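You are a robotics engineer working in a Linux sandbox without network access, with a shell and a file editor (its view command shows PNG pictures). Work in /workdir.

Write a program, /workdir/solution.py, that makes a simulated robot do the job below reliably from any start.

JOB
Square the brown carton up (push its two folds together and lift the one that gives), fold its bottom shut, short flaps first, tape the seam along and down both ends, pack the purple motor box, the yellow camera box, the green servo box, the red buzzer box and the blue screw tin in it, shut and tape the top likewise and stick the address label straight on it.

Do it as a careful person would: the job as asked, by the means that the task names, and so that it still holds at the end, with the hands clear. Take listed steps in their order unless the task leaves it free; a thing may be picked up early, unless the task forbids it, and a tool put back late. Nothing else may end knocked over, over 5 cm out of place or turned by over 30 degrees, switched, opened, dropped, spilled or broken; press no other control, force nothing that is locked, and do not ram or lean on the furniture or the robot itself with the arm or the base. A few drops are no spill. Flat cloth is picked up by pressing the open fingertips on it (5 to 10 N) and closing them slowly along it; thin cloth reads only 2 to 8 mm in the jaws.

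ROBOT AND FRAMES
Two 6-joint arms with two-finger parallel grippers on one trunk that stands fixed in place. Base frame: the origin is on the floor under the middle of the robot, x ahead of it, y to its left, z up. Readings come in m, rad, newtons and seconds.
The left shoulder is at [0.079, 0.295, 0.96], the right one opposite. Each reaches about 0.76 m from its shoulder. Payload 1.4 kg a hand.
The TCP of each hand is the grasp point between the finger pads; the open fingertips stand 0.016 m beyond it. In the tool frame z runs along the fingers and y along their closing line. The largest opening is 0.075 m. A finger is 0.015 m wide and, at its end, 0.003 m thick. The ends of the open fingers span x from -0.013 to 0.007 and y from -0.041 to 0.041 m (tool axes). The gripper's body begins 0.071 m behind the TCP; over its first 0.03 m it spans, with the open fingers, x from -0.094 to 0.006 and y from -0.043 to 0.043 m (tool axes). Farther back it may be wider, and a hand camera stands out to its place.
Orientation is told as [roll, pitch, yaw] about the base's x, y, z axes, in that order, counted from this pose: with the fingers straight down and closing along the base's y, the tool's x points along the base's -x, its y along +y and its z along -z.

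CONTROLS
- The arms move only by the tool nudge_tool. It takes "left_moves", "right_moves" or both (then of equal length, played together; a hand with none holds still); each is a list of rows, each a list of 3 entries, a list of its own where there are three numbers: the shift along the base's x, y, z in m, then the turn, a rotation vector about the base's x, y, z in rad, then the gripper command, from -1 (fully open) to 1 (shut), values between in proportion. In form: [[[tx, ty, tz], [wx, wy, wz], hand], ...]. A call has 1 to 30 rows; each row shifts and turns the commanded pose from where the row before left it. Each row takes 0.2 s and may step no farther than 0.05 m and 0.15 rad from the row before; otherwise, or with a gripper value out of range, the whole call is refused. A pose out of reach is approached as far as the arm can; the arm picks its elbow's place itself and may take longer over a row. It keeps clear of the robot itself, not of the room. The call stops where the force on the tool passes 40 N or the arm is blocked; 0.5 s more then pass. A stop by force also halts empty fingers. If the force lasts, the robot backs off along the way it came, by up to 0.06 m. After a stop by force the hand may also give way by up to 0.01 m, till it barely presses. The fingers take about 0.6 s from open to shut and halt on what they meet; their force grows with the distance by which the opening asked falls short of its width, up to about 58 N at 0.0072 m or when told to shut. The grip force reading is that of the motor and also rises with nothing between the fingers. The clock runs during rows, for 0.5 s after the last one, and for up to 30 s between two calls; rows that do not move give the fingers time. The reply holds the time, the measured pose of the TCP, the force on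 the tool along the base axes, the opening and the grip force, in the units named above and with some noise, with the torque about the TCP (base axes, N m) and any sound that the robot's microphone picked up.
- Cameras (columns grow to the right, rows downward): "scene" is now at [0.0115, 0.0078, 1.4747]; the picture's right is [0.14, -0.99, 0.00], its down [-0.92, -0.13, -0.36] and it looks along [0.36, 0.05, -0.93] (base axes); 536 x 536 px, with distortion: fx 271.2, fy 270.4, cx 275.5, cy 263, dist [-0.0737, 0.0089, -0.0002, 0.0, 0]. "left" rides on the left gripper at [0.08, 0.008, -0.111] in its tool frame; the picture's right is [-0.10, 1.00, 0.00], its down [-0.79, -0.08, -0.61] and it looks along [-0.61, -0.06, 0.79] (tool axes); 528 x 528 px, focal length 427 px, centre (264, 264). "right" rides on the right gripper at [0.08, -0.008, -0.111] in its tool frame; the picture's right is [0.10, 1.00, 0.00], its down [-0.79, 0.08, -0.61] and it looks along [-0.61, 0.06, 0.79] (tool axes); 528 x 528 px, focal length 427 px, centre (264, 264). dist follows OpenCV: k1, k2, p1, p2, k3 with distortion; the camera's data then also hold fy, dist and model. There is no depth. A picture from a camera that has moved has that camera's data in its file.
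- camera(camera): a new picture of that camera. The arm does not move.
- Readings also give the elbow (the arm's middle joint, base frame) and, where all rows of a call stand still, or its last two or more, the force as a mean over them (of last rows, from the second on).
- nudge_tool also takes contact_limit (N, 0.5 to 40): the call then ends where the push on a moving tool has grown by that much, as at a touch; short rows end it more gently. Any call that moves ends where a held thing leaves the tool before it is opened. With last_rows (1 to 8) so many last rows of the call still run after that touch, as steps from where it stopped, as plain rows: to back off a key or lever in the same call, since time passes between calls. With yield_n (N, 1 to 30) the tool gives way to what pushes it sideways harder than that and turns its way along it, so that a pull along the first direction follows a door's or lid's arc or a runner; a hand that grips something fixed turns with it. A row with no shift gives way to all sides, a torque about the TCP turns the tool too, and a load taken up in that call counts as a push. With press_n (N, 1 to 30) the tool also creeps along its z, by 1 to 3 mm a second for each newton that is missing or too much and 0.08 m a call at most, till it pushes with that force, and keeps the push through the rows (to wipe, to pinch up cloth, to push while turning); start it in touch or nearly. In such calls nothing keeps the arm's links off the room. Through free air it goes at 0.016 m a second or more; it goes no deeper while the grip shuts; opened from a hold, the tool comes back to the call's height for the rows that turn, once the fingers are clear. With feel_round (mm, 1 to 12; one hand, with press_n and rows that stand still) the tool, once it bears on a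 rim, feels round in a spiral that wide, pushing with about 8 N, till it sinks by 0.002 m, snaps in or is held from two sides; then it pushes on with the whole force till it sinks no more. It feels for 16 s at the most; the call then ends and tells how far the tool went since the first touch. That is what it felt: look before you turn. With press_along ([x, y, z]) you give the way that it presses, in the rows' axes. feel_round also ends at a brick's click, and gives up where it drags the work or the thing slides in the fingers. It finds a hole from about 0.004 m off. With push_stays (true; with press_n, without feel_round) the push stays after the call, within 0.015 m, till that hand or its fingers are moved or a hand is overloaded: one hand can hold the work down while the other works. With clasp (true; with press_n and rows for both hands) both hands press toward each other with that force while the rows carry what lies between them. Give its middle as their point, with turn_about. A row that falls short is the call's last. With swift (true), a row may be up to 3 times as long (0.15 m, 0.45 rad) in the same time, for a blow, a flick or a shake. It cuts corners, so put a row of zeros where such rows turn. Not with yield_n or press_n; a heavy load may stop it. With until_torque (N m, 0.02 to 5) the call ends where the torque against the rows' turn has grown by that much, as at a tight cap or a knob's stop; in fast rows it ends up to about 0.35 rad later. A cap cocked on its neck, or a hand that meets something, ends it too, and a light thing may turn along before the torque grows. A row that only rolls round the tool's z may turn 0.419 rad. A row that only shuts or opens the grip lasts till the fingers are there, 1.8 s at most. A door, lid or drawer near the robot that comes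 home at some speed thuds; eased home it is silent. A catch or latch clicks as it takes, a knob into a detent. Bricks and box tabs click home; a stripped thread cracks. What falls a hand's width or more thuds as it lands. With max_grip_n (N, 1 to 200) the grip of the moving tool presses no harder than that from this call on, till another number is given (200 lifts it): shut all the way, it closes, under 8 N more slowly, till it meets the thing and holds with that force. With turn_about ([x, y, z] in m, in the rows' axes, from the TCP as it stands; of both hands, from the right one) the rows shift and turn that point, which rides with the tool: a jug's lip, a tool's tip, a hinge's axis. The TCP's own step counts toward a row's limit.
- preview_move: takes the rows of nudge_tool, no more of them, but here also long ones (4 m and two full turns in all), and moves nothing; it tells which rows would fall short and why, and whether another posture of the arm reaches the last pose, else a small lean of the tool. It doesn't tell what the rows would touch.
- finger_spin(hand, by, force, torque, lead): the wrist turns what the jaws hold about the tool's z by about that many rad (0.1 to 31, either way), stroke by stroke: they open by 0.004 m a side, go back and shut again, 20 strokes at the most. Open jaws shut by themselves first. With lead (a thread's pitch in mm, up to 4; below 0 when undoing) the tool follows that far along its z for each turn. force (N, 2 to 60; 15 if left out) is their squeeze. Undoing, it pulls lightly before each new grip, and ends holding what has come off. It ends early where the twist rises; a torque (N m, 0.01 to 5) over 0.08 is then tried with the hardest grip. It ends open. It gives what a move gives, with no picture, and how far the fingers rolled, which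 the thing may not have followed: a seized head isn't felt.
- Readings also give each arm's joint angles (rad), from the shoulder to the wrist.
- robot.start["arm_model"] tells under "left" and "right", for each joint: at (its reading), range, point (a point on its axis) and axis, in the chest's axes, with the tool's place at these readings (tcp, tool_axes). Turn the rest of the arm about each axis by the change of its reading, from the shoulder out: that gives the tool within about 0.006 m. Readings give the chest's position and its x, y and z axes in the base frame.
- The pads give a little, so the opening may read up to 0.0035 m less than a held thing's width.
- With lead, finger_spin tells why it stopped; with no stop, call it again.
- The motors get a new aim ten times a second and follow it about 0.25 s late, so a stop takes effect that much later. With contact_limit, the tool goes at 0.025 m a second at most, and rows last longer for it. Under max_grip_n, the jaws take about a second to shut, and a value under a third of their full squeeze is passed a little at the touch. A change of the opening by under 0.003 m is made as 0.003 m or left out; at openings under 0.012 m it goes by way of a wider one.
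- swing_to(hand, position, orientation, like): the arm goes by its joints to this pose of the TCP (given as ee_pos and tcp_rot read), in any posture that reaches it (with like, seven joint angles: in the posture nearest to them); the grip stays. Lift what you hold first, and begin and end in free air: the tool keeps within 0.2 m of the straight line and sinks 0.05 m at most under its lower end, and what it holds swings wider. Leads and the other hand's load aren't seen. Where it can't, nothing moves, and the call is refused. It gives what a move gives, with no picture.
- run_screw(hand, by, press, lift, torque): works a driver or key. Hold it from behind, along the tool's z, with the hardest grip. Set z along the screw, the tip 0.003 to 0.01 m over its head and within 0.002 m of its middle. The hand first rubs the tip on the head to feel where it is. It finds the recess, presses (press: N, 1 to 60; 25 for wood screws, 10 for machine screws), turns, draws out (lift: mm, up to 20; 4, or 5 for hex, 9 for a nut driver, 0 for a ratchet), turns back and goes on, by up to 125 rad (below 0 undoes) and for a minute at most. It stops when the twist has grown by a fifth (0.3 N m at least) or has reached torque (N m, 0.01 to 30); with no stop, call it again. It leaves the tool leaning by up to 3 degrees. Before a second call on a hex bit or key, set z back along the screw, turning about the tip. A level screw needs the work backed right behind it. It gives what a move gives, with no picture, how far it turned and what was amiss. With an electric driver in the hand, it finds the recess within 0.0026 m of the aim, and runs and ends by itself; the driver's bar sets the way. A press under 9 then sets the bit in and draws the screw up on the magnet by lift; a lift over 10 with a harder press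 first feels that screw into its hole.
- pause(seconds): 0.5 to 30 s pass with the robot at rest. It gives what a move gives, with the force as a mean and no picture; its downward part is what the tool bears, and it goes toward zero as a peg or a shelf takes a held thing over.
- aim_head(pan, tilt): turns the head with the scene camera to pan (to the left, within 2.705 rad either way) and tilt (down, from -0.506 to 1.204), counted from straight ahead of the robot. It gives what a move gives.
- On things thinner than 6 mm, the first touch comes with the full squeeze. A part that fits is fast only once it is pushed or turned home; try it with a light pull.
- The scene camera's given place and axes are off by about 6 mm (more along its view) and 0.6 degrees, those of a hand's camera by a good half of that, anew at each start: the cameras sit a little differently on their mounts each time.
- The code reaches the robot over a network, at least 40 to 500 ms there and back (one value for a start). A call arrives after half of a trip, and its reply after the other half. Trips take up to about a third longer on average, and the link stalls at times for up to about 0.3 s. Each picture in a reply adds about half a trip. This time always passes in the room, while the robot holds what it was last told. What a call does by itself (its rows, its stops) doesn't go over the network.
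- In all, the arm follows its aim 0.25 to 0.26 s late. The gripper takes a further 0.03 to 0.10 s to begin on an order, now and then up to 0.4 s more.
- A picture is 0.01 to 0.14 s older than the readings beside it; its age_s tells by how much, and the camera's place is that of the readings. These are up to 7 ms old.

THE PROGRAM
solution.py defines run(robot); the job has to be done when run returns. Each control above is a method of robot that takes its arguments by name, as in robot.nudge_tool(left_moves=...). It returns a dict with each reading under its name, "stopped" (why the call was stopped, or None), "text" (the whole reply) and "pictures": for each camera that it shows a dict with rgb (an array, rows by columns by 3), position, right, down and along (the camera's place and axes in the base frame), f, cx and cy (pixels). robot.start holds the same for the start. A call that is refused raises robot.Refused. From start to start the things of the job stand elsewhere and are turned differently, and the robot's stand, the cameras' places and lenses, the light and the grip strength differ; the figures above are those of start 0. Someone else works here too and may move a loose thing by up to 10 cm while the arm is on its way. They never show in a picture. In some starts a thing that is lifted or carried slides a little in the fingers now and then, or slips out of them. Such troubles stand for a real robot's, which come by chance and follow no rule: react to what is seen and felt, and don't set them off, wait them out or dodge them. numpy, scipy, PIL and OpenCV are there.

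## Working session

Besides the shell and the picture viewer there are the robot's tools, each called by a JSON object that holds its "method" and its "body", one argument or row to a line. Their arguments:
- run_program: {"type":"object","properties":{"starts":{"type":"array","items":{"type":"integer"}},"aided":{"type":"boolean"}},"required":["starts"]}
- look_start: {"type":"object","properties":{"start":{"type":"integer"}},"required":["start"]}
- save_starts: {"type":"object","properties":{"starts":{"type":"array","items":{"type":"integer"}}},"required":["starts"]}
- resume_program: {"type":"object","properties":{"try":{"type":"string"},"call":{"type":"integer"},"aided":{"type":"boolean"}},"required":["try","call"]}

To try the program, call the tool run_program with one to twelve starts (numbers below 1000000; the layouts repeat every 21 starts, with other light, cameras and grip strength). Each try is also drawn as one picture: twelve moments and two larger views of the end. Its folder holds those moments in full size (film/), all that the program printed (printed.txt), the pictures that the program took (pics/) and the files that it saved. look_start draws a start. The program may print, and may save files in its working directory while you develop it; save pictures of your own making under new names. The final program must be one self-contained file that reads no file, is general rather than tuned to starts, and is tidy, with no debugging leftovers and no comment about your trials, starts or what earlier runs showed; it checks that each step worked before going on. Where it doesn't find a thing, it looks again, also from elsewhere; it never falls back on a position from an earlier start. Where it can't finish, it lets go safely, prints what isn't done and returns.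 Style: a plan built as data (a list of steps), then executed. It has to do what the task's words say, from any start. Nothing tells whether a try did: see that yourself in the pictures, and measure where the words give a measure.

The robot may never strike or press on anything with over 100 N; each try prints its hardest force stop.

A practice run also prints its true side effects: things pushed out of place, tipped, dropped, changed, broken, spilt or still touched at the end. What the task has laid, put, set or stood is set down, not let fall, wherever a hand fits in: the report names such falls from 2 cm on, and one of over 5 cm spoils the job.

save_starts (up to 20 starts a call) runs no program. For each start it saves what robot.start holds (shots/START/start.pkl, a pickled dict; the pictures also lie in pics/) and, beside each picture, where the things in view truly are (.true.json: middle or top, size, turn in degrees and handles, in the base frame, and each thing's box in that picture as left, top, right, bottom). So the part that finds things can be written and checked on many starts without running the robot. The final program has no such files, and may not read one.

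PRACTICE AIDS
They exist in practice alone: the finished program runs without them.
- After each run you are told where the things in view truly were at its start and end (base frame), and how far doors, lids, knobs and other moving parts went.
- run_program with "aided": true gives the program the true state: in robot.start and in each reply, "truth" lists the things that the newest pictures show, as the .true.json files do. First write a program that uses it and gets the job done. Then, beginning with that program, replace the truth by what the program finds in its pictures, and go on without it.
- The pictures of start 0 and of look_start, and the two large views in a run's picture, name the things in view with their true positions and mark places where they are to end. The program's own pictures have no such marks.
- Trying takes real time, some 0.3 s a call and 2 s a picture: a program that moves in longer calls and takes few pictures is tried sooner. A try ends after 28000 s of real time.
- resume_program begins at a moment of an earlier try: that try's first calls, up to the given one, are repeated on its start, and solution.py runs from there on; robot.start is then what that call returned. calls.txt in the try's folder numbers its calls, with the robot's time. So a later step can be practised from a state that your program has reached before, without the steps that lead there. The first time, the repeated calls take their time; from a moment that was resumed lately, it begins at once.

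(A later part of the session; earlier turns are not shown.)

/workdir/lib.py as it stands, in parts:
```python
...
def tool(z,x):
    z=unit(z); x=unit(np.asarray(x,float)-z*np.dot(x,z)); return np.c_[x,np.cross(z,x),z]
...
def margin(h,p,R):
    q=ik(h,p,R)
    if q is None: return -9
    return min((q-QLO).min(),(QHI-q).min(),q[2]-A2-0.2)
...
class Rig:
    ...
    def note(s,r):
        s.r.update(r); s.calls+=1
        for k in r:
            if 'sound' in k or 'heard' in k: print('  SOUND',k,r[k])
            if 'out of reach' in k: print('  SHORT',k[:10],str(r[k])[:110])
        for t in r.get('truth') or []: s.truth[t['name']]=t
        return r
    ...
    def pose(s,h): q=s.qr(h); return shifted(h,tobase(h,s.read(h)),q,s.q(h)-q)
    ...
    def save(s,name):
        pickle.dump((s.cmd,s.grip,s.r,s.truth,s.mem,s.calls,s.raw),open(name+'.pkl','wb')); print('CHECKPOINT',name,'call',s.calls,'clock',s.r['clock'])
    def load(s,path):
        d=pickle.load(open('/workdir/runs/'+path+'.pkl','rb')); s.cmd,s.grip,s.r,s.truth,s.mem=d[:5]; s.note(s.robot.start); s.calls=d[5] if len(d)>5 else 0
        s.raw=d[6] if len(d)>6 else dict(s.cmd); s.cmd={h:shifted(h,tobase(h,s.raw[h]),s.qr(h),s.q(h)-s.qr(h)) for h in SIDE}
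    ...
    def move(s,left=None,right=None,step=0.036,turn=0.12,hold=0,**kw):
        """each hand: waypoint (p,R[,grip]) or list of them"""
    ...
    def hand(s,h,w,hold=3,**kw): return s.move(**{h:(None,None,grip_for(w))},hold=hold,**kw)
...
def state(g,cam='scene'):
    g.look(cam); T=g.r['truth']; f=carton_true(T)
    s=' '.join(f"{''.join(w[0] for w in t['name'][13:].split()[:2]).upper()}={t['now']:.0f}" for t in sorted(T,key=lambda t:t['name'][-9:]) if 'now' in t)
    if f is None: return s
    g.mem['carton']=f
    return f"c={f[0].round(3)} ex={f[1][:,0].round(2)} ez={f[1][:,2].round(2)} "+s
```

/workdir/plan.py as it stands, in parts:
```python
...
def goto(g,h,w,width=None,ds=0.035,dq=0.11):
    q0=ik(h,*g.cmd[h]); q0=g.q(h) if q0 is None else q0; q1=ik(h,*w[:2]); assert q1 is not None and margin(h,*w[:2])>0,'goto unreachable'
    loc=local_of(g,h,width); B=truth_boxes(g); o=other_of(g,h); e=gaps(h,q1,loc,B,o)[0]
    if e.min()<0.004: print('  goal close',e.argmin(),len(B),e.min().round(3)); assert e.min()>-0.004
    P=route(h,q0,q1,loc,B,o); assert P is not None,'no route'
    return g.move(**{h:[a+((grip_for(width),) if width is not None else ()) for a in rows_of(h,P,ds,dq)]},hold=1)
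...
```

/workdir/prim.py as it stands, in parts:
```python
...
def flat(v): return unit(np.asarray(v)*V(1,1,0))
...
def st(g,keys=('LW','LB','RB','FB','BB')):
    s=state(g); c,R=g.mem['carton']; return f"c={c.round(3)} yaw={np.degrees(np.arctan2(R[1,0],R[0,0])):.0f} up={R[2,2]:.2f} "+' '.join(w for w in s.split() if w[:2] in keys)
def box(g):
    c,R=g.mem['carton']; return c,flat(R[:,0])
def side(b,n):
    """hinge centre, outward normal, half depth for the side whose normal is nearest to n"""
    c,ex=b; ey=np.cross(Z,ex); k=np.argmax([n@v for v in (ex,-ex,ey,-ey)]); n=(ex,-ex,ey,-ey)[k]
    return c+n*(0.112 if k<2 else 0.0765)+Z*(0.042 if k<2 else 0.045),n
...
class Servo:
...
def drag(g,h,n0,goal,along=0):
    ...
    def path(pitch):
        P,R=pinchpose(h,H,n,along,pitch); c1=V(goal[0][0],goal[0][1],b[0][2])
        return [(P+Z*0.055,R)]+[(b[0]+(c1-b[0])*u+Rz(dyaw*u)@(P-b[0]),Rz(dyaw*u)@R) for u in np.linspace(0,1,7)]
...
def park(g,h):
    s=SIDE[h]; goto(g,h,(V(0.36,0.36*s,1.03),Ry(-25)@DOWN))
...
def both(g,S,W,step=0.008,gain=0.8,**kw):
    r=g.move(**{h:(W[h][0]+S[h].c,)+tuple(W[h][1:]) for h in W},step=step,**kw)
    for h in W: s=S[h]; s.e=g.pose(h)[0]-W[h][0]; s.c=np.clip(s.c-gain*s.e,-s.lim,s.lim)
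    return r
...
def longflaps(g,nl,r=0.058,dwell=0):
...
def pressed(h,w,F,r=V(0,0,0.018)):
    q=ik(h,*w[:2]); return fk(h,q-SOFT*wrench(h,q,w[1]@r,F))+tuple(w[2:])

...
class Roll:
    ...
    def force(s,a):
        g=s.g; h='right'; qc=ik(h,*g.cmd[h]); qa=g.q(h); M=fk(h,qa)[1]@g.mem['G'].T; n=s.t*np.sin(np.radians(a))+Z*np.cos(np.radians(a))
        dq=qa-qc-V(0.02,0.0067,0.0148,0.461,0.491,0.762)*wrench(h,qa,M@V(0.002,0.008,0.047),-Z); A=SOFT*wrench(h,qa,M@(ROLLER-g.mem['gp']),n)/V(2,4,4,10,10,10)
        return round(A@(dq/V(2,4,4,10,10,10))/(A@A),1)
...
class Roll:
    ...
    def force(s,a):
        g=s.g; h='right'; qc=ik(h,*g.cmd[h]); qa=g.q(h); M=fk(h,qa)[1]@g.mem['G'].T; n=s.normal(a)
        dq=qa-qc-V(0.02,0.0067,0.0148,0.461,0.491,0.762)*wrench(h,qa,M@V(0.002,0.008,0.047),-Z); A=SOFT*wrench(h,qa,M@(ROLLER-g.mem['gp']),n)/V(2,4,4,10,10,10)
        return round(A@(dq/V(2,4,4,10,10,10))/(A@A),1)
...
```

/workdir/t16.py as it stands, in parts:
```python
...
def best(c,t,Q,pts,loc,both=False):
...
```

{"method": "resume_program", "body": {
  "try": "072_start4",
  "call": 305,
  "aided": true
}}

```text
start 4: the program ran to its end; ended at 442 s after 36 calls; force stops 0; side effects: pc carton is still touched; pc carton back is still touched; pc carton front top is still touched; picture: runs/073_start4/film.png
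truly, at the start (base frame, m): brown carton middle [0.453, 0.122, 0.742], turned -90.0 degrees; purple motor box middle [0.457, 0.342, 0.764], turned 11.0 degrees; brown carton inside top [0.414, 0.122, 0.818], turned -90.0 degrees; yellow camera box middle [0.638, -0.199, 0.758], turned -35.0 degrees; green servo box middle [0.503, -0.2, 0.757], turned -158.0 degrees; red buzzer box middle [0.374, 0.324, 0.753], turned 97.0 degrees; blue screw tin middle [0.631, -0.108, 0.756], turned -2.0 degrees; address label middle [0.608, 0.371, 0.815], turned -114.0 degrees; brown carton left bottom flap middle [0.373, 0.157, 0.748], turned to 0.0 degrees (shut 90.0, open 0.0); brown carton front bottom flap middle [0.37, 0.122, 0.742], turned to 0.0 degrees (shut 90.0, open 0.0); brown carton left wall middle [0.453, 0.157, 0.748], turned to 2.0 degrees (shut 90.0, open 0.0); brown carton left top flap middle [0.533, 0.158, 0.748], turned to 0.0 degrees (shut 90.0, open 0.0); red tape gun middle [0.534, -0.318, 0.769], turned 3.0 degrees; brown carton front top flap middle [0.537, 0.122, 0.742], turned to 0.0 degrees (shut 90.0, open 0.0); brown carton back bottom flap middle [0.37, -0.028, 0.751], turned to 0.0 degrees (shut 90.0, open 0.0); brown carton back wall middle [0.454, -0.028, 0.751], turned to 178.0 degrees (shut 90.0, open 0.0)
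truly, at the end (base frame, m): brown carton middle [0.56, -0.053, 0.866], turned -2.0 degrees; brown carton inside top [0.562, 0.024, 0.905], turned -2.0 degrees; yellow camera box middle [0.638, -0.199, 0.758], turned -35.0 degrees; blue screw tin middle [0.631, -0.108, 0.756], turned -2.0 degrees; address label middle [0.608, 0.371, 0.815], turned -114.0 degrees; brown carton front top flap middle [0.563, -0.053, 0.782], turned to 0.5 degrees (shut 90.0, open 0.0); brown carton back wall middle [0.573, 0.101, 0.866], turned to 92.6 degrees (shut 90.0, open 0.0); brown carton left wall middle [0.455, 0.029, 0.863], turned to 87.4 degrees (shut 90.0, open 0.0); brown carton left top flap middle [0.458, 0.028, 0.783], turned to 1.0 degrees (shut 90.0, open 0.0); brown carton front bottom flap middle [0.56, -0.014, 0.912], turned to 90.2 degrees (shut 90.0, open 0.0); brown carton back bottom flap middle [0.57, 0.063, 0.911], turned to 90.2 degrees (shut 90.0, open 0.0); brown carton left bottom flap middle [0.491, 0.026, 0.904], turned to 91.5 degrees (shut 90.0, open 0.0); brown carton right bottom flap middle [0.639, 0.023, 0.908], turned to 92.6 degrees (shut 90.0, open 0.0); brown carton right wall middle [0.678, 0.02, 0.869], turned to 87.4 degrees (shut 90.0, open 0.0); brown carton right top flap middle [0.68, 0.019, 0.789], turned to -0.0 degrees (shut 90.0, open 0.0); red tape gun middle [0.479, -0.358, 0.769], turned 75.0 degrees
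truly, parts that move: brown carton left bottom flap turns from 90 (shut) to 0 (open) degrees: 0 at the start, 0 to 92 on the way, 91.5 at the end; brown carton front bottom flap turns from 90 (shut) to 0 (open) degrees: 0 at the start, 0 to 90.4 on the way, 90.2 at the end; brown carton left wall turns from 90 (shut) to 0 (open) degrees: 2 at the start, 2 to 87.5 on the way, 87.4 at the end; brown carton left top flap turns from 90 (shut) to 0 (open) degrees: 0 at the start, 0 to 1.1 on the way, 1 at the end; brown carton front top flap turns from 90 (shut) to 0 (open) degrees: 0 at the start, -1 to 0.5 on the way, 0.5 at the end; brown carton back bottom flap turns from 90 (shut) to 0 (open) degrees: 0 at the start, 0 to 90.4 on the way, 90.2 at the end; brown carton back wall turns from 90 (shut) to 0 (open) degrees: 178 at the start, 92.5 to 178 on the way, 92.6 at the end; brown carton right bottom flap turns from 90 (shut) to 0 (open) degrees: 93.3 at the start, 92.6 to 93.3 on the way, 92.6 at the end
{'name': 'red tape gun', 'centre': [0.479, -0.358, 0.769], 'size': [0.307, 0.125, 0.058], 'yaw': 75.0, 'tilt': 0, 'foot_top_z': [0.74, 0.798], 'handles': [[0.471, -0.453, 0.769]]}
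CHECKPOINT a call 313 clock 395.8
p0 -5 -0.2722577720626749
clasp [ 6.4  4.2 -0.7] [-3.9 -5.9  1.2] c=[ 0.454 -0.01   0.862] ex=[-0.95  0.32  0.  ] ez=[-0.  0. -1.] FT=0 RT=-0
half [ 5.6  0.8 -1.4] [ 0.9 -0.9  2.4] c=[ 0.474 -0.     0.861] ex=[-0.99  0.13 -0.  ] ez=[ 0. -0. -1.] LT=1 RT=-0
  SHORT left hand  row 12 (row 12: joint 4 at its end (1 is at the shoulder); short by 0.005 m and 0.052 rad)
  SHORT right hand row 12 (row 12: joint 4 at its end (1 is at the shoulder); short by 0.01 m and 0.087 rad)
turned [-1.2  3.4  2. ] [-2.4 -3.2 12.8] c=[0.515 0.013 0.861] ex=[-1.    0.05 -0.  ] ez=[ 0. -0. -1.] LT=1 RT=-0 BW
  SHORT left hand  row 3 (row 3: joint 4 at its end (1 is at the shoulder); short by 0.004 m and 0.017 rad)
  SHORT right hand row 3 (row 3: joint 4 at its end (1 is at the shoulder); short by 0.007 m and 0.0 rad)
down [-4.1  5.1  4.8] [-2.  -4.3 25.1] c=[0.518 0.015 0.861] ex=[-1.    0.06 -0.  ] ez=[ 0. -0. -1.] LT=1 RT=-0 BW
  SHORT left hand  row 2 (row 2: joint 4 at its end (1 is at the shoulder); short by 0.004 m and 0.017 rad)
free [-3.1  4.   4.5] [-3.8 -2.7 33.9] c=[0.518 0.017 0.861] ex=[-1.    0.06 -0.  ] ez=[ 0. -0. -1.] LT=1 RT=-0 BW
CHECKPOINT b call 327 clock 420.4
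p0 -10 -0.24323299128980036
clasp [-8.7  9.5 -2. ] [-0.3 -9.1  2.7] c=[0.563 0.027 0.87 ] ex=[-1.    0.05 -0.  ] ez=[-0.01 -0.12 -0.99] FT=-1 L
half [ 5.3  8.4 -3.1] [ 5.6 -7.8 -0.6] c=[0.56  0.022 0.868] ex=[-0.99  0.1   0.  ] ez=[-0.01 -0.09 -1.  ] FT=-1 L
  SHORT left hand  row 9 (row 9: joint 4 at its end (1 is at the shoulder); short by 0.008 m and 0.052 rad)
turned [0.  9.6 3.3] [  1.  -10.1   3.1] c=[0.567 0.026 0.865] ex=[-1.    0.06 -0.01] ez=[ 0.01 -0.   -1.  ] LT=1 RT
  SHORT left hand  row 1 (row 1: joint 4 at its end (1 is at the shoulder); short by 0.004 m and 0.017 rad)
down [-1.6 10.4  3.5] [ -2.  -10.6   3.9] c=[0.567 0.026 0.865] ex=[-1.    0.06 -0.02] ez=[ 0.02 -0.01 -1.  ] LT=1 RT
  SHORT left hand  row 1 (row 1: joint 4 at its end (1 is at the shoulder); short by 0.006 m and 0.017 rad)
free [-0.2  5.4  1.9] [-0.1 -5.8  2. ] c=[0.567 0.024 0.866] ex=[-1.    0.05 -0.03] ez=[ 0.03 -0.01 -1.  ] LT=1 RT
CHECKPOINT c call 341 clock 442.1
```

```bash
cd /workdir; CROP=150,100,280 python see.py 073 4 380 2:10
```

```text
/workdir/runs/073_start4 15 pics
```

View /workdir/v/a.png

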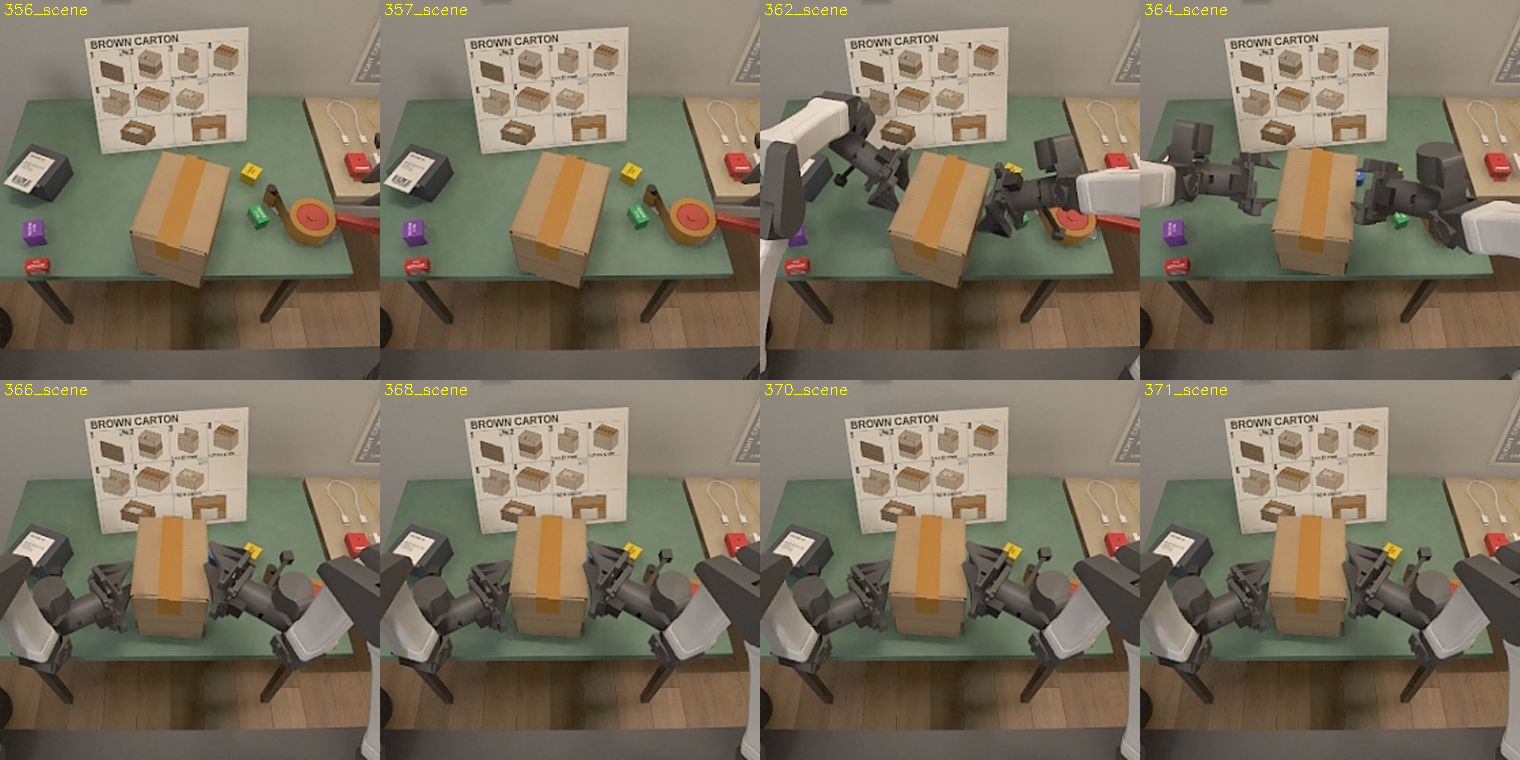

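```bash
cd /workdir; ls runs/073_start4; grep -n "" runs/073_start4/calls.txt | sed -n 315,324p | cut -c1-420; CROP=190,180,150 python see.py 073 2 600 4:6; cat ov.py
```

```text
a.pkl
b.pkl
c.pkl
calls.txt
film
film.png
pics
printed.txt
solution.py
315:315 401.0 s nudge_tool
316:316 407.6 s nudge_tool
317:317 408.8 s nudge_tool
318:318 410.4 s nudge_tool
319:319 410.5 s camera
320:320 414.5 s nudge_tool
321:321 414.6 s camera
322:322 417.6 s nudge_tool
323:323 417.7 s camera
324:324 419.1 s nudge_tool
/workdir/runs/073_start4 15 pics
from prim import *
class G(Rig):
    def __init__(s,path): s.cmd,s.grip,s.r,s.truth,s.mem=pickle.load(open('/workdir/runs/'+path+'.pkl','rb'))[:5]
EDG=[(i,j) for i in range(8) for j in range(i) if bin(i^j).count('1')==1]
SG=np.array([[(i>>k&1)*2-1 for k in range(3)] for i in range(8)])
class View:
    def __init__(s,cam,crop=None,k=4):
        s.cam=cam if isinstance(cam,Cam) else load_cam(cam); s.k=k; x,y,w=crop or (0,0,s.cam.rgb.shape[0]); s.o=V(x,y)
        s.im=(255*(cv2.resize(s.cam.rgb[y:y+w,x:x+w,::-1],None,fx=k,fy=k,interpolation=cv2.INTER_CUBIC)/255.)**0.65).astype(np.uint8)
    def px(s,P): return np.round((s.cam.project(P)-s.o+0.5)*s.k-0.5).astype(np.int32)
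    def line(s,P,col=(0,255,255),closed=False): cv2.polylines(s.im,[s.px(np.array(P))],closed,col,1)
    def box(s,b,col=(255,0,255)):
        P=b[0]+(SG*b[2])@b[1].T
        for i,j in EDG: s.line(P[[i,j]],col)
    def hand(s,p,R,w=0):
        for k in(-1,1): s.line(p+np.array([[0.007,k*w/2,-0.07],[0.007,k*w/2,0.016],[-0.013,k*w/2,0.016],[-0.094,k*w/2,-0.06]])@R.T)
        s.box((p+R@V(0.088,0,-0.122),R,V(.011,.011,.011)),(0,255,0))
def out(*v): cv2.imwrite('/workdir/v/a.png',np.hstack([a.im for a in v]))
def fixed(path,g=None):
    cam=load_cam(path); c=path[:-4].split('_')[-1]; d=json.load(open(path[:-4]+'.json'))
    if c!='scene':
        a=CAMA[c]; Rc=Rot.align_vectors([a,unit([-0.79,-0.08*SIDE[c],-0.61])],[Z,Y])[0].as_matrix(); cam.p,cam.R=tobase(c,(cam.p,cam.R)); R=cam.R@Rc.T; q=ik(c,cam.p-R@CAMP[c],R); cam.p,cam.R=shifted(c,(cam.p,cam.R),q,OFF4[c]+slack(c,q))
    cam.p=cam.p+cam.R@MOUNT4[c][:3]; cam.R=cam.R@rv(MOUNT4[c][3:]); return cam
```

View /workdir/v/a.png

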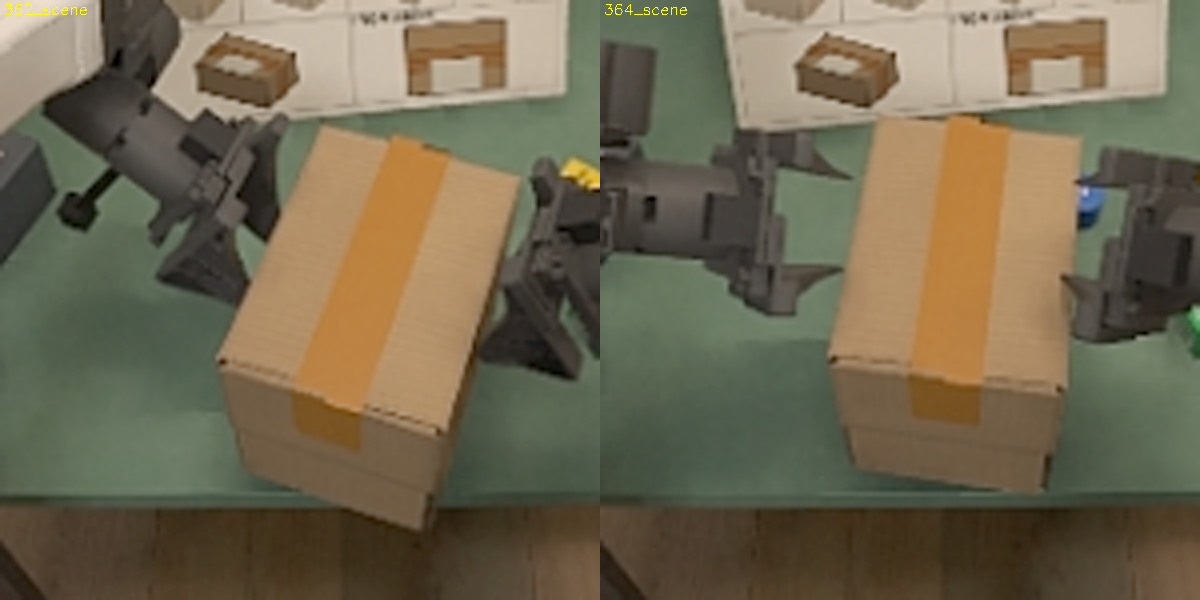

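```bash
cd /workdir; cat >> prim.py <<'E'
CORNER=V(0.006,0,0.016)
def pivotpose(h,P,n,pitch,gap=0,beta=40):
    m=n*SIDE[h]; a=np.cross(n,Z); R=tool(-Z-m*np.tan(np.radians(beta))+a*np.tan(np.radians(pitch)),-a)
    return at(P+m*(0.078+0.002+gap),R,CORNER)
def theta(g,n): c,R=g.mem['carton']; return np.degrees(np.arctan2(R[:,2]@np.cross(n,Z),-R[2,2]))
E
cat > t22.py <<'E'
from prim import *
for yaw in(0,-18,-30):
  n=Rz(yaw)@Y; a=np.cross(n,Z)
  for beta in(30,40,50):
    o=f'{yaw} {beta}'
    for pitch in(20,30,40,50):
        o+=' |'
        for s,z in((0.05,0.78),(0.06,0.9),(0,0.96),(-0.06,0.95),(-0.05,0.87)):
            o+=f" {max(-0.99,min(margin(h,*pivotpose(h,V(0.46,0,z)+a*s,n,pitch,0,beta)) for h in SIDE)):5.2f}"
    print(o)
E
python t22.py
```

```text
0 30 |  1.14  0.84  0.75  0.87  1.05 |  1.21  1.11  0.98  1.05  0.87 |  1.02  1.22  1.12  0.88  0.71 |  0.87  1.03  0.94  0.72  0.56
0 40 |  0.95  0.93  0.86  0.98  0.98 |  1.03  1.03  1.05  0.97  0.82 |  1.02  1.13  1.07  0.81  0.66 |  0.86  1.00  0.89  0.66  0.51
0 50 |  0.75  0.75  0.76  0.78  0.78 |  0.83  0.82  0.84  0.86  0.80 |  0.92  0.92  0.94  0.77  0.65 |  0.82  1.01  0.87  0.62  0.50
-18 30 |  0.68  0.23  0.44  0.62  0.86 |  0.95  0.72  0.76  0.88  0.75 |  0.82  1.01  1.00  0.85  0.66 |  0.72  0.88  0.89  0.76  0.58
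-18 40 |  0.60  0.14  0.43  0.61  0.73 |  0.87  0.66  0.75  0.80  0.62 |  0.75  0.91  0.88  0.71  0.53 |  0.65  0.79  0.77  0.63  0.45
-18 50 |  0.44 -0.99  0.38  0.56  0.62 |  0.68  0.55  0.67  0.67  0.53 |  0.72  0.72  0.71  0.58  0.43 |  0.56  0.72  0.67  0.51  0.35
-30 30 |  0.12 -0.99 -0.11  0.37  0.65 |  0.68  0.25  0.52  0.67  0.76 |  0.74  0.76  0.85  0.69  0.71 |  0.69  0.85  0.80  0.60  0.63
-30 40 | -0.99 -0.99 -0.99  0.27  0.53 |  0.48 -0.99  0.40  0.57  0.59 |  0.63  0.61  0.79  0.70  0.55 |  0.58  0.71  0.78  0.62  0.54
-30 50 | -0.99 -0.99 -0.99  0.09  0.35 |  0.05 -0.99  0.18  0.40  0.44 |  0.57  0.36  0.62  0.57  0.40 |  0.49  0.60  0.63  0.55  0.38
```

```bash
cd /workdir; cat >> prim.py <<'E'
def flip(g,F=7,s=0.04,b=-0.088):
    state(g); c,R=g.mem['carton']; n=flat(R[:,1]); n=n*np.sign(n[1]); a=np.cross(n,Z); c=c*V(1,1,0)+Z*TABLE
    def rot(p,t): t=np.radians(t); return V(p[0]*np.cos(t)-p[1]*np.sin(t),p[0]*np.sin(t)+p[1]*np.cos(t))
    def P(t,dz=0):
        z=max(rot((s+0.1135,b-e),t)[1] for e in(-0.121,0.0465)); x=rot((s,b+0.012),t)[0]+np.interp(t,[0,90,140,165,180],[0,0.02,0.03,-0.01,-0.01]); return c+a*x+Z*(z+dz)
    def W(h,p,gap=0,f=0): w=pivotpose(h,p,n,40,gap,35); return (pressed(h,w,n*SIDE[h]*f,CORNER) if f else w)+(1.0,)
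    for h in SIDE: goto(g,h,W(h,P(0)+Z*0.02,0.025),0)
    S={h:Servo(g,h) for h in SIDE}; both(g,S,{h:W(h,P(0),0.008) for h in SIDE})
    def go(L,**kw): g.move(**{h:[(lambda w:(w[0]+S[h].c*0.5,)+w[1:])(W(h,*l)) for l in L] for h in SIDE},**kw)
    def info(t):
        state(g); c1,R1=g.mem['carton']; print(t,'theta %.0f'%theta(g,n),c1.round(3),*[(R1.T@(g.pose(h)[0]+g.pose(h)[1]@CORNER-c1)*1000).round() for h in SIDE])
    go([(P(0),0,F)],step=0.006,hold=1); info('clasp')
    for T in((5,10),(20,30,40,50),(60,70,80,90),(100,110,120,131)): go([(P(t),0,F) for t in T],step=0.012); info(T[-1])
    go([(P(140,0.008),0,F),(P(150,0.015),0,F)],step=0.012,hold=2); info('hang')
    for T in((155,160,165),(170,175,180)): go([(P(t),0,F) for t in T],step=0.008); info(T[-1])
    go([(P(180),0.03,0)],step=0.008); info('free')
E
cat > solution.py <<'E'
import sys; sys.path.insert(0,'/workdir')
from prim import *
def run(robot):
    g=Rig(robot); g.load('073_start4/a'); flip(g); g.save('b')
E
```

```text
(no output)
```

{"method": "resume_program", "body": {
  "try": "073_start4",
  "call": 313,
  "aided": true
}}

```text
start 4: the program ran to its end; ended at 425 s after 22 calls; force stops 0; side effects: none; picture: runs/074_start4/film.png
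truly, at the start (base frame, m): brown carton middle [0.453, 0.122, 0.742], turned -90.0 degrees; purple motor box middle [0.457, 0.342, 0.764], turned 11.0 degrees; brown carton inside top [0.414, 0.122, 0.818], turned -90.0 degrees; yellow camera box middle [0.638, -0.199, 0.758], turned -35.0 degrees; green servo box middle [0.503, -0.2, 0.757], turned -158.0 degrees; red buzzer box middle [0.374, 0.324, 0.753], turned 97.0 degrees; blue screw tin middle [0.631, -0.108, 0.756], turned -2.0 degrees; address label middle [0.608, 0.371, 0.815], turned -114.0 degrees; brown carton left bottom flap middle [0.373, 0.157, 0.748], turned to 0.0 degrees (shut 90.0, open 0.0); brown carton front bottom flap middle [0.37, 0.122, 0.742], turned to 0.0 degrees (shut 90.0, open 0.0); brown carton left wall middle [0.453, 0.157, 0.748], turned to 2.0 degrees (shut 90.0, open 0.0); brown carton left top flap middle [0.533, 0.158, 0.748], turned to 0.0 degrees (shut 90.0, open 0.0); red tape gun middle [0.534, -0.318, 0.769], turned 3.0 degrees; brown carton front top flap middle [0.537, 0.122, 0.742], turned to 0.0 degrees (shut 90.0, open 0.0); brown carton back bottom flap middle [0.37, -0.028, 0.751], turned to 0.0 degrees (shut 90.0, open 0.0); brown carton back wall middle [0.454, -0.028, 0.751], turned to 178.0 degrees (shut 90.0, open 0.0)
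truly, at the end (base frame, m): brown carton middle [0.425, -0.078, 0.787], turned 164.0 degrees; purple motor box middle [0.457, 0.342, 0.764], turned 11.0 degrees; brown carton inside top [0.446, -0.004, 0.748], turned 164.0 degrees; yellow camera box middle [0.638, -0.199, 0.758], turned -35.0 degrees; green servo box middle [0.503, -0.2, 0.757], turned -158.0 degrees; red buzzer box middle [0.374, 0.324, 0.753], turned 97.0 degrees; blue screw tin middle [0.631, -0.108, 0.756], turned -2.0 degrees; address label middle [0.608, 0.371, 0.815], turned -114.0 degrees; brown carton back top flap middle [0.461, 0.07, 0.871], turned to 1.4 degrees (shut 90.0, open 0.0); brown carton front top flap middle [0.425, -0.077, 0.871], turned to 1.5 degrees (shut 90.0, open 0.0); brown carton back wall middle [0.461, 0.071, 0.787], turned to 92.6 degrees (shut 90.0, open 0.0); brown carton right top flap middle [0.336, 0.027, 0.867], turned to 0.0 degrees (shut 90.0, open 0.0); brown carton back bottom flap middle [0.451, 0.035, 0.742], turned to 90.3 degrees (shut 90.0, open 0.0); brown carton right wall middle [0.336, 0.028, 0.787], turned to 87.4 degrees (shut 90.0, open 0.0); brown carton front bottom flap middle [0.436, -0.041, 0.742], turned to 90.2 degrees (shut 90.0, open 0.0); brown carton left top flap middle [0.55, -0.034, 0.867], turned to 1.1 degrees (shut 90.0, open 0.0)
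truly, parts that move: brown carton left bottom flap turns from 90 (shut) to 0 (open) degrees: 0 at the start, 0 to 91.9 on the way, 90 at the end; brown carton front bottom flap turns from 90 (shut) to 0 (open) degrees: 0 at the start, 0 to 90.3 on the way, 90.2 at the end; brown carton left wall turns from 90 (shut) to 0 (open) degrees: 2 at the start, 2 to 87.5 on the way, 87.4 at the end; brown carton left top flap turns from 90 (shut) to 0 (open) degrees: 0 at the start, 0 to 1.6 on the way, 1.1 at the end; brown carton front top flap turns from 90 (shut) to 0 (open) degrees: 0 at the start, 0 to 5.7 on the way, 1.5 at the end; brown carton back bottom flap turns from 90 (shut) to 0 (open) degrees: 0 at the start, 0 to 90.4 on the way, 90.3 at the end; brown carton back wall turns from 90 (shut) to 0 (open) degrees: 178 at the start, 92.5 to 178 on the way, 92.6 at the end; brown carton right top flap turns from 90 (shut) to 0 (open) degrees: -0 at the start, -0 to -0 on the way, 0 at the end
  goal close 13 22 -0.001
clasp theta 0 [ 0.455 -0.01   0.862] [-36.  74.  88.] [-42. -75.  71.]
10 theta 9 [ 0.461 -0.012  0.878] [-37.  74.  86.] [-43. -73.  70.]
50 theta 58 [ 0.461 -0.024  0.896] [-37.  70.  87.] [-45. -77.  71.]
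90 theta 92 [ 0.47  -0.031  0.858] [-35.  70.  87.] [-45. -76.  71.]
131 theta 135 [ 0.481 -0.039  0.867] [-37.  71.  88.] [-46. -75.  74.]
hang theta 151 [ 0.463 -0.032  0.866] [-37.  72.  88.] [-46. -74.  76.]
165 theta 166 [ 0.44  -0.019  0.828] [-37.  72.  89.] [-46. -75.  77.]
180 theta -178 [ 0.444 -0.016  0.803] [-37.  72.  88.] [-46. -75.  77.]
free theta -180 [ 0.443 -0.003  0.787] [-31. 108.  88.] [ -37. -108.   99.]
CHECKPOINT b call 335 clock 424.6
```

```bash
cd /workdir
cat > solution.py <<'E'
import sys; sys.path.insert(0,'/workdir')
from prim import *
K=('LT','RT','FT','BT')
def run(robot):
    g=Rig(robot); g.load('074_start4/b'); st(g); park(g,'right'); park(g,'left')
    drag(g,'left',Y,(V(0.47,0.02,0),Rz(100)@X)); park(g,'left'); print(st(g,K)); g.save('a')
    b=box(g); r=0.055
    def J(h,inb,z):
        H,n=side(b,Y*SIDE[h]); P=H-n*inb+Z*z; m=np.cross(n,Z); m=m*np.sign(m@X)
        return at(P,tool(-Z-n*0.55+m*0.15,n),V(-0.013,0,0.016))
    def A(a,gap=0): a=np.radians(a); return {h:J(h,r*np.sin(a)-(0.0015+gap)*np.cos(a),r*np.cos(a)+(0.0015+gap)*np.sin(a)) for h in SIDE}
    print([round(min(margin(h,*A(a)[h]) for h in SIDE),2) for a in(0,45,90,125)])
    for h in SIDE: goto(g,h,A(0,0.03)[h],0)
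    S={h:Servo(g,h,lim=0.025) for h in SIDE}; both(g,S,A(0,0.012))
    for a in range(0,121,10):
        both(g,S,A(a))
        if a%30==0 and a: print(a,*[(g.force(h),(S[h].e*1000).round(),(S[h].c*1000).round()) for h in SIDE],st(g,K))
    g.save('b')
    for dwell in(0,30,60,120):
        for k in range(dwell//30): g.note(robot.pause(seconds=30))
        s=st(g,K); g.move(**{h:[A(a)[h] for a in(100,80,60,45)] for h in SIDE},step=0.012,hold=3); print(dwell,s[-30:],'->',st(g,K)[-30:])
        g.move(**{h:[(A(a)[h][0]+S[h].c,A(a)[h][1]) for a in(60,80,100,120)] for h in SIDE},step=0.012)
E
```

```text
(no output)
```

{"method": "resume_program", "body": {
  "try": "074_start4",
  "call": 335,
  "aided": true
}}

```text
start 4: the program crashed; ended at 430 s after 3 calls; force stops 0; side effects: none; picture: runs/075_start4/film.png
truly, at the start (base frame, m): brown carton middle [0.453, 0.122, 0.742], turned -90.0 degrees; purple motor box middle [0.457, 0.342, 0.764], turned 11.0 degrees; brown carton inside top [0.414, 0.122, 0.818], turned -90.0 degrees; yellow camera box middle [0.638, -0.199, 0.758], turned -35.0 degrees; green servo box middle [0.503, -0.2, 0.757], turned -158.0 degrees; red buzzer box middle [0.374, 0.324, 0.753], turned 97.0 degrees; blue screw tin middle [0.631, -0.108, 0.756], turned -2.0 degrees; address label middle [0.608, 0.371, 0.815], turned -114.0 degrees; brown carton left bottom flap middle [0.373, 0.157, 0.748], turned to 0.0 degrees (shut 90.0, open 0.0); brown carton front bottom flap middle [0.37, 0.122, 0.742], turned to 0.0 degrees (shut 90.0, open 0.0); brown carton left wall middle [0.453, 0.157, 0.748], turned to 2.0 degrees (shut 90.0, open 0.0); brown carton left top flap middle [0.533, 0.158, 0.748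], turned to 0.0 degrees (shut 90.0, open 0.0); red tape gun middle [0.534, -0.318, 0.769], turned 3.0 degrees; brown carton front top flap middle [0.537, 0.122, 0.742], turned to 0.0 degrees (shut 90.0, open 0.0); brown carton back bottom flap middle [0.37, -0.028, 0.751], turned to 0.0 degrees (shut 90.0, open 0.0); brown carton back wall middle [0.454, -0.028, 0.751], turned to 178.0 degrees (shut 90.0, open 0.0)
truly, at the end (base frame, m): brown carton middle [0.425, -0.078, 0.787], turned 164.0 degrees; purple motor box middle [0.457, 0.342, 0.764], turned 11.0 degrees; brown carton inside top [0.446, -0.004, 0.748], turned 164.0 degrees; yellow camera box middle [0.638, -0.199, 0.758], turned -35.0 degrees; green servo box middle [0.503, -0.2, 0.757], turned -158.0 degrees; red buzzer box middle [0.374, 0.324, 0.753], turned 97.0 degrees; blue screw tin middle [0.631, -0.108, 0.756], turned -2.0 degrees; address label middle [0.608, 0.371, 0.815], turned -114.0 degrees; red tape gun middle [0.479, -0.358, 0.769], turned 75.0 degrees; brown carton front top flap middle [0.425, -0.077, 0.871], turned to 1.5 degrees (shut 90.0, open 0.0); brown carton back top flap middle [0.461, 0.07, 0.871], turned to 1.4 degrees (shut 90.0, open 0.0); label feeder middle [0.632, 0.36, 0.777], turned -114.0 degrees; brown carton right top flap middle [0.336, 0.027, 0.867], turned to 0.0 degrees (shut 90.0, open 0.0); brown carton back wall middle [0.461, 0.071, 0.787], turned to 92.6 degrees (shut 90.0, open 0.0); brown carton right wall middle [0.336, 0.028, 0.787], turned to 87.4 degrees (shut 90.0, open 0.0); brown carton left top flap middle [0.55, -0.034, 0.867], turned to 1.1 degrees (shut 90.0, open 0.0)
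truly, parts that move: brown carton left bottom flap turns from 90 (shut) to 0 (open) degrees: 0 at the start, 0 to 91.9 on the way, 90 at the end; brown carton front bottom flap turns from 90 (shut) to 0 (open) degrees: 0 at the start, 0 to 90.3 on the way, 90.2 at the end; brown carton left wall turns from 90 (shut) to 0 (open) degrees: 2 at the start, 2 to 87.5 on the way, 87.4 at the end; brown carton left top flap turns from 90 (shut) to 0 (open) degrees: 0 at the start, 0 to 2.1 on the way, 1.1 at the end; brown carton front top flap turns from 90 (shut) to 0 (open) degrees: 0 at the start, 0 to 5.7 on the way, 1.5 at the end; brown carton back bottom flap turns from 90 (shut) to 0 (open) degrees: 0 at the start, 0 to 90.4 on the way, 90.3 at the end; brown carton back wall turns from 90 (shut) to 0 (open) degrees: 178 at the start, 92.5 to 178 on the way, 92.6 at the end; brown carton back top flap turns from 90 (shut) to 0 (open) degrees: 1.4 at the start, 1.4 to 1.4 on the way, 1.4 at the end
Traceback (most recent call last):
  File "solution.py", line 6, in run
    drag(g,'left',Y,(V(0.47,0.02,0),Rz(100)@X)); park(g,'left'); print(st(g,K)); g.save('a')
    ~~~~^^^^^^^^^^^^^^^^^^^^^^^^^^^^^^^^^^^^^^^
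  File "/workdir/prim.py", line 29, in drag
    pitch=least(h,path,hi=60,m=0.06); W=path(pitch); print('drag pitch',pitch)
  File "/workdir/prim.py", line 15, in least
    raise Exception('unreachable')
Exception: unreachable
```

```bash
cd /workdir; cat >> prim.py <<'E'
def drag(g,goal,sides=(X,-X,Y,-Y),hands=SIDE):
    b=box(g); dyaw=(np.degrees(np.arctan2(np.cross(b[1],goal[1])[2],b[1]@goal[1]))+90)%180-90; c1=V(goal[0][0],goal[0][1],b[0][2]); best=(-9,)
    for h in hands:
      for n0 in sides:
        H,n=side(b,n0); m=np.cross(n,Z); P=H+Z*0.056
        for sx in(-1,1):
          for pitch in range(-50,51,10):
            R=tool(-Z+m*np.tan(np.radians(pitch)),m*sx); W=[(P+Z*0.055,R)]+[(b[0]+(c1-b[0])*u+Rz(dyaw*u)@(P-b[0]),Rz(dyaw*u)@R) for u in np.linspace(0,1,7)]
            sc=min(0.3,*[margin(h,*w) for w in W])-0.002*abs(pitch)-(pitch*sx>25)
            if sc>best[0]: best=(sc,h,W,n0,sx,pitch)
    sc,h,W=best[:3]; print('drag',round(sc,2),h,best[3:]); assert sc>-0.05
    goto(g,h,W[0],0.05); s=Servo(g,h); s.go(W[0]); s.go(W[1],step=0.015); g.hand(h,0)
    g.move(**{h:[(p+s.c,R) for p,R in W[2:]]},step=0.012,turn=0.08); s.go(W[-1]); s.go(W[-1]); g.hand(h,0.04)
    g.move(**{h:(g.cmd[h][0]+Z*0.055,None)}); print('dragged',st(g)); return h
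E
sed -i "s/drag(g,'left',Y,(V(0.47,0.02,0),Rz(100)@X)); park(g,'left')/park(g,drag(g,(V(0.47,0.02,0),Rz(100)@X)))/" solution.py
```

```text
(no output)
```

{"method": "resume_program", "body": {
  "try": "074_start4",
  "call": 335,
  "aided": true
}}

```text
start 4: the program ran to its end; ended at 710 s after 58 calls; force stops 0; side effects: pc carton left top is still touched; pc carton right top is still touched; picture: runs/076_start4/film.png
truly, at the start (base frame, m): brown carton middle [0.453, 0.122, 0.742], turned -90.0 degrees; purple motor box middle [0.457, 0.342, 0.764], turned 11.0 degrees; brown carton inside top [0.414, 0.122, 0.818], turned -90.0 degrees; yellow camera box middle [0.638, -0.199, 0.758], turned -35.0 degrees; green servo box middle [0.503, -0.2, 0.757], turned -158.0 degrees; red buzzer box middle [0.374, 0.324, 0.753], turned 97.0 degrees; blue screw tin middle [0.631, -0.108, 0.756], turned -2.0 degrees; address label middle [0.608, 0.371, 0.815], turned -114.0 degrees; brown carton left bottom flap middle [0.373, 0.157, 0.748], turned to 0.0 degrees (shut 90.0, open 0.0); brown carton front bottom flap middle [0.37, 0.122, 0.742], turned to 0.0 degrees (shut 90.0, open 0.0); brown carton left wall middle [0.453, 0.157, 0.748], turned to 2.0 degrees (shut 90.0, open 0.0); brown carton left top flap middle [0.533, 0.158, 0.748], turned to 0.0 degrees (shut 90.0, open 0.0); red tape gun middle [0.534, -0.318, 0.769], turned 3.0 degrees; brown carton front top flap middle [0.537, 0.122, 0.742], turned to 0.0 degrees (shut 90.0, open 0.0); brown carton back bottom flap middle [0.37, -0.028, 0.751], turned to 0.0 degrees (shut 90.0, open 0.0); brown carton back wall middle [0.454, -0.028, 0.751], turned to 178.0 degrees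 (shut 90.0, open 0.0)
truly, at the end (base frame, m): brown carton middle [0.396, 0.0, 0.787], turned 102.0 degrees; purple motor box middle [0.457, 0.342, 0.764], turned 11.0 degrees; green servo box middle [0.503, -0.2, 0.757], turned -158.0 degrees; red buzzer box middle [0.374, 0.324, 0.753], turned 97.0 degrees; blue screw tin middle [0.631, -0.108, 0.756], turned -2.0 degrees; address label middle [0.608, 0.371, 0.815], turned -114.0 degrees; brown carton left top flap middle [0.487, -0.067, 0.801], turned to 138.5 degrees (shut 90.0, open 0.0); brown carton right top flap middle [0.454, 0.103, 0.801], turned to 137.2 degrees (shut 90.0, open 0.0); brown carton left wall middle [0.493, -0.091, 0.787], turned to 87.4 degrees (shut 90.0, open 0.0); brown carton right wall middle [0.448, 0.128, 0.787], turned to 87.4 degrees (shut 90.0, open 0.0); brown carton left bottom flap middle [0.484, -0.054, 0.745], turned to 89.7 degrees (shut 90.0, open 0.0); brown carton back bottom flap middle [0.508, 0.029, 0.742], turned to 90.0 degrees (shut 90.0, open 0.0); brown carton back wall middle [0.545, 0.037, 0.787], turned to 92.6 degrees (shut 90.0, open 0.0); brown carton front top flap middle [0.396, 0.0, 0.871], turned to -0.0 degrees (shut 90.0, open 0.0); brown carton back top flap middle [0.545, 0.037, 0.871], turned to 0.3 degrees (shut 90.0, open 0.0); red tape gun middle [0.479, -0.358, 0.769], turned 75.0 degrees
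truly, parts that move: brown carton left bottom flap turns from 90 (shut) to 0 (open) degrees: 0 at the start, 0 to 90 on the way, 89.7 at the end; brown carton front bottom flap turns from 90 (shut) to 0 (open) degrees: 0 at the start, 0 to 90.2 on the way, 90.2 at the end; brown carton left wall turns from 90 (shut) to 0 (open) degrees: 2 at the start, 2 to 87.4 on the way, 87.4 at the end; brown carton left top flap turns from 90 (shut) to 0 (open) degrees: 0 at the start, 0 to 140.4 on the way, 138.5 at the end; brown carton front top flap turns from 90 (shut) to 0 (open) degrees: 0 at the start, -0.4 to 1.5 on the way, -0 at the end; brown carton back bottom flap turns from 90 (shut) to 0 (open) degrees: 0 at the start, 0 to 90.3 on the way, 90 at the end; brown carton back wall turns from 90 (shut) to 0 (open) degrees: 178 at the start, 92.6 to 178 on the way, 92.6 at the end; brown carton back top flap turns from 90 (shut) to 0 (open) degrees: 1.4 at the start, 0.3 to 1.4 on the way, 0.3 at the end
drag 0.24 left (array([-0., -1., -0.]), 1, -30)
dragged c=[0.47  0.016 0.787] yaw=-78 up=1.00 LW=87 RB=90 LB=90 BB=90
c=[0.47  0.016 0.788] yaw=-78 up=1.00 RT=0 LT=1 FT=-0 BT=1
CHECKPOINT a call 350 clock 450.3
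[np.float64(0.62), np.float64(0.71), np.float64(0.77), np.float64(0.75)]
30 (array([-5.5,  7.5,  1.1]), array([-2.,  8., -2.]), array([  3., -13.,   3.])) (array([ 1.2, -6.1,  2.3]), array([ 3., -8., -1.]), array([ -6.,  10., -16.])) c=[0.47  0.016 0.787] yaw=-78 up=1.00 RT=15 LT=15 BT=1 FT=-0
60 (array([-7.1,  6. ,  2.9]), array([-0., -2.,  1.]), array([  7., -19.,   5.])) (array([ 0.2, -5. ,  4.2]), array([-0.,  2.,  1.]), array([ -8.,  12., -17.])) c=[0.47  0.016 0.788] yaw=-78 up=1.00 LT=58 RT=59 FT=-0 BT=1
90 (array([-0.7,  1.8,  6.2]), array([ 4., -7.,  3.]), array([ 2., -8., -0.])) (array([-1.5, -1.8,  6. ]), array([1., 5., 2.]), array([ -8.,   4., -20.])) c=[0.47  0.016 0.788] yaw=-78 up=1.00 LT=97 RT=96 BT=0 FT=-0
120 (array([ 0.8, -3.3,  2.4]), array([ 1., -3.,  1.]), array([-6.,  5., -4.])) (array([-0.7,  2.9,  5. ]), array([-1.,  1., -1.]), array([ -4.,  -8., -21.])) c=[0.47  0.016 0.788] yaw=-78 up=1.00 LT=133 RT=132 FT=-0 BT=0
CHECKPOINT b call 370 clock 472.8
0 =1.00 LT=133 RT=132 FT=-0 BT=0 -> up=1.00 RT=69 LT=69 BT=0 FT=-0
30 =1.00 LT=138 RT=137 FT=-0 BT=0 -> up=1.00 RT=83 LT=84 BT=0 FT=-0
60 =1.00 LT=140 RT=138 FT=-0 BT=0 -> up=1.00 RT=83 LT=84 BT=0 FT=-0
120 =1.00 LT=140 RT=138 FT=-0 BT=0 -> up=1.00 RT=83 LT=85 BT=0 FT=-0
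```

```bash
cd /workdir
cat >> prim.py <<'E'
def shortflaps(g,last=112,dwell=15,r=0.055):
    b=box(g); K=('LT','RT','FT','BT')
    def J(h,inb,z):
        H,n=side(b,Y*SIDE[h]); P=H-n*inb+Z*z; m=np.cross(n,Z); m=m*np.sign(m@X)
        return at(P,tool(-Z-n*0.55+m*0.15,n),V(-0.013,0,0.016))
    def A(a,gap=0): a=np.radians(a); return {h:J(h,r*np.sin(a)-(0.0015+gap)*np.cos(a),r*np.cos(a)+(0.0015+gap)*np.sin(a)) for h in SIDE}
    for h in SIDE: goto(g,h,A(0,0.03)[h],0)
    S={h:Servo(g,h,lim=0.025) for h in SIDE}; both(g,S,A(0,0.012))
    for a in np.linspace(0,last,10): both(g,S,A(a))
    g.note(g.robot.pause(seconds=dwell)); s=st(g,K)
    g.move(**{h:[A(a)[h] for a in(100,80,60,40,20)]+[A(0,0.03)[h]] for h in SIDE},step=0.015); print(s,'->',st(g,K))
E
cat > solution.py <<'E'
import sys; sys.path.insert(0,'/workdir')
from prim import *
import prim
K=('LT','RT','FT','BT')
def run(robot):
    g=Rig(robot); g.load('076_start4/a'); st(g); shortflaps(g,111)
    park(g,'right'); park(g,drag(g,(V(0.46,0.0,0),Rz(163)@X),sides=(X,-X))); g.save('a')
    s0=prim.st; prim.st=lambda g:s0(g,K)
    longflaps(g,Y,dwell=10)
E
```

```text
(no output)
```

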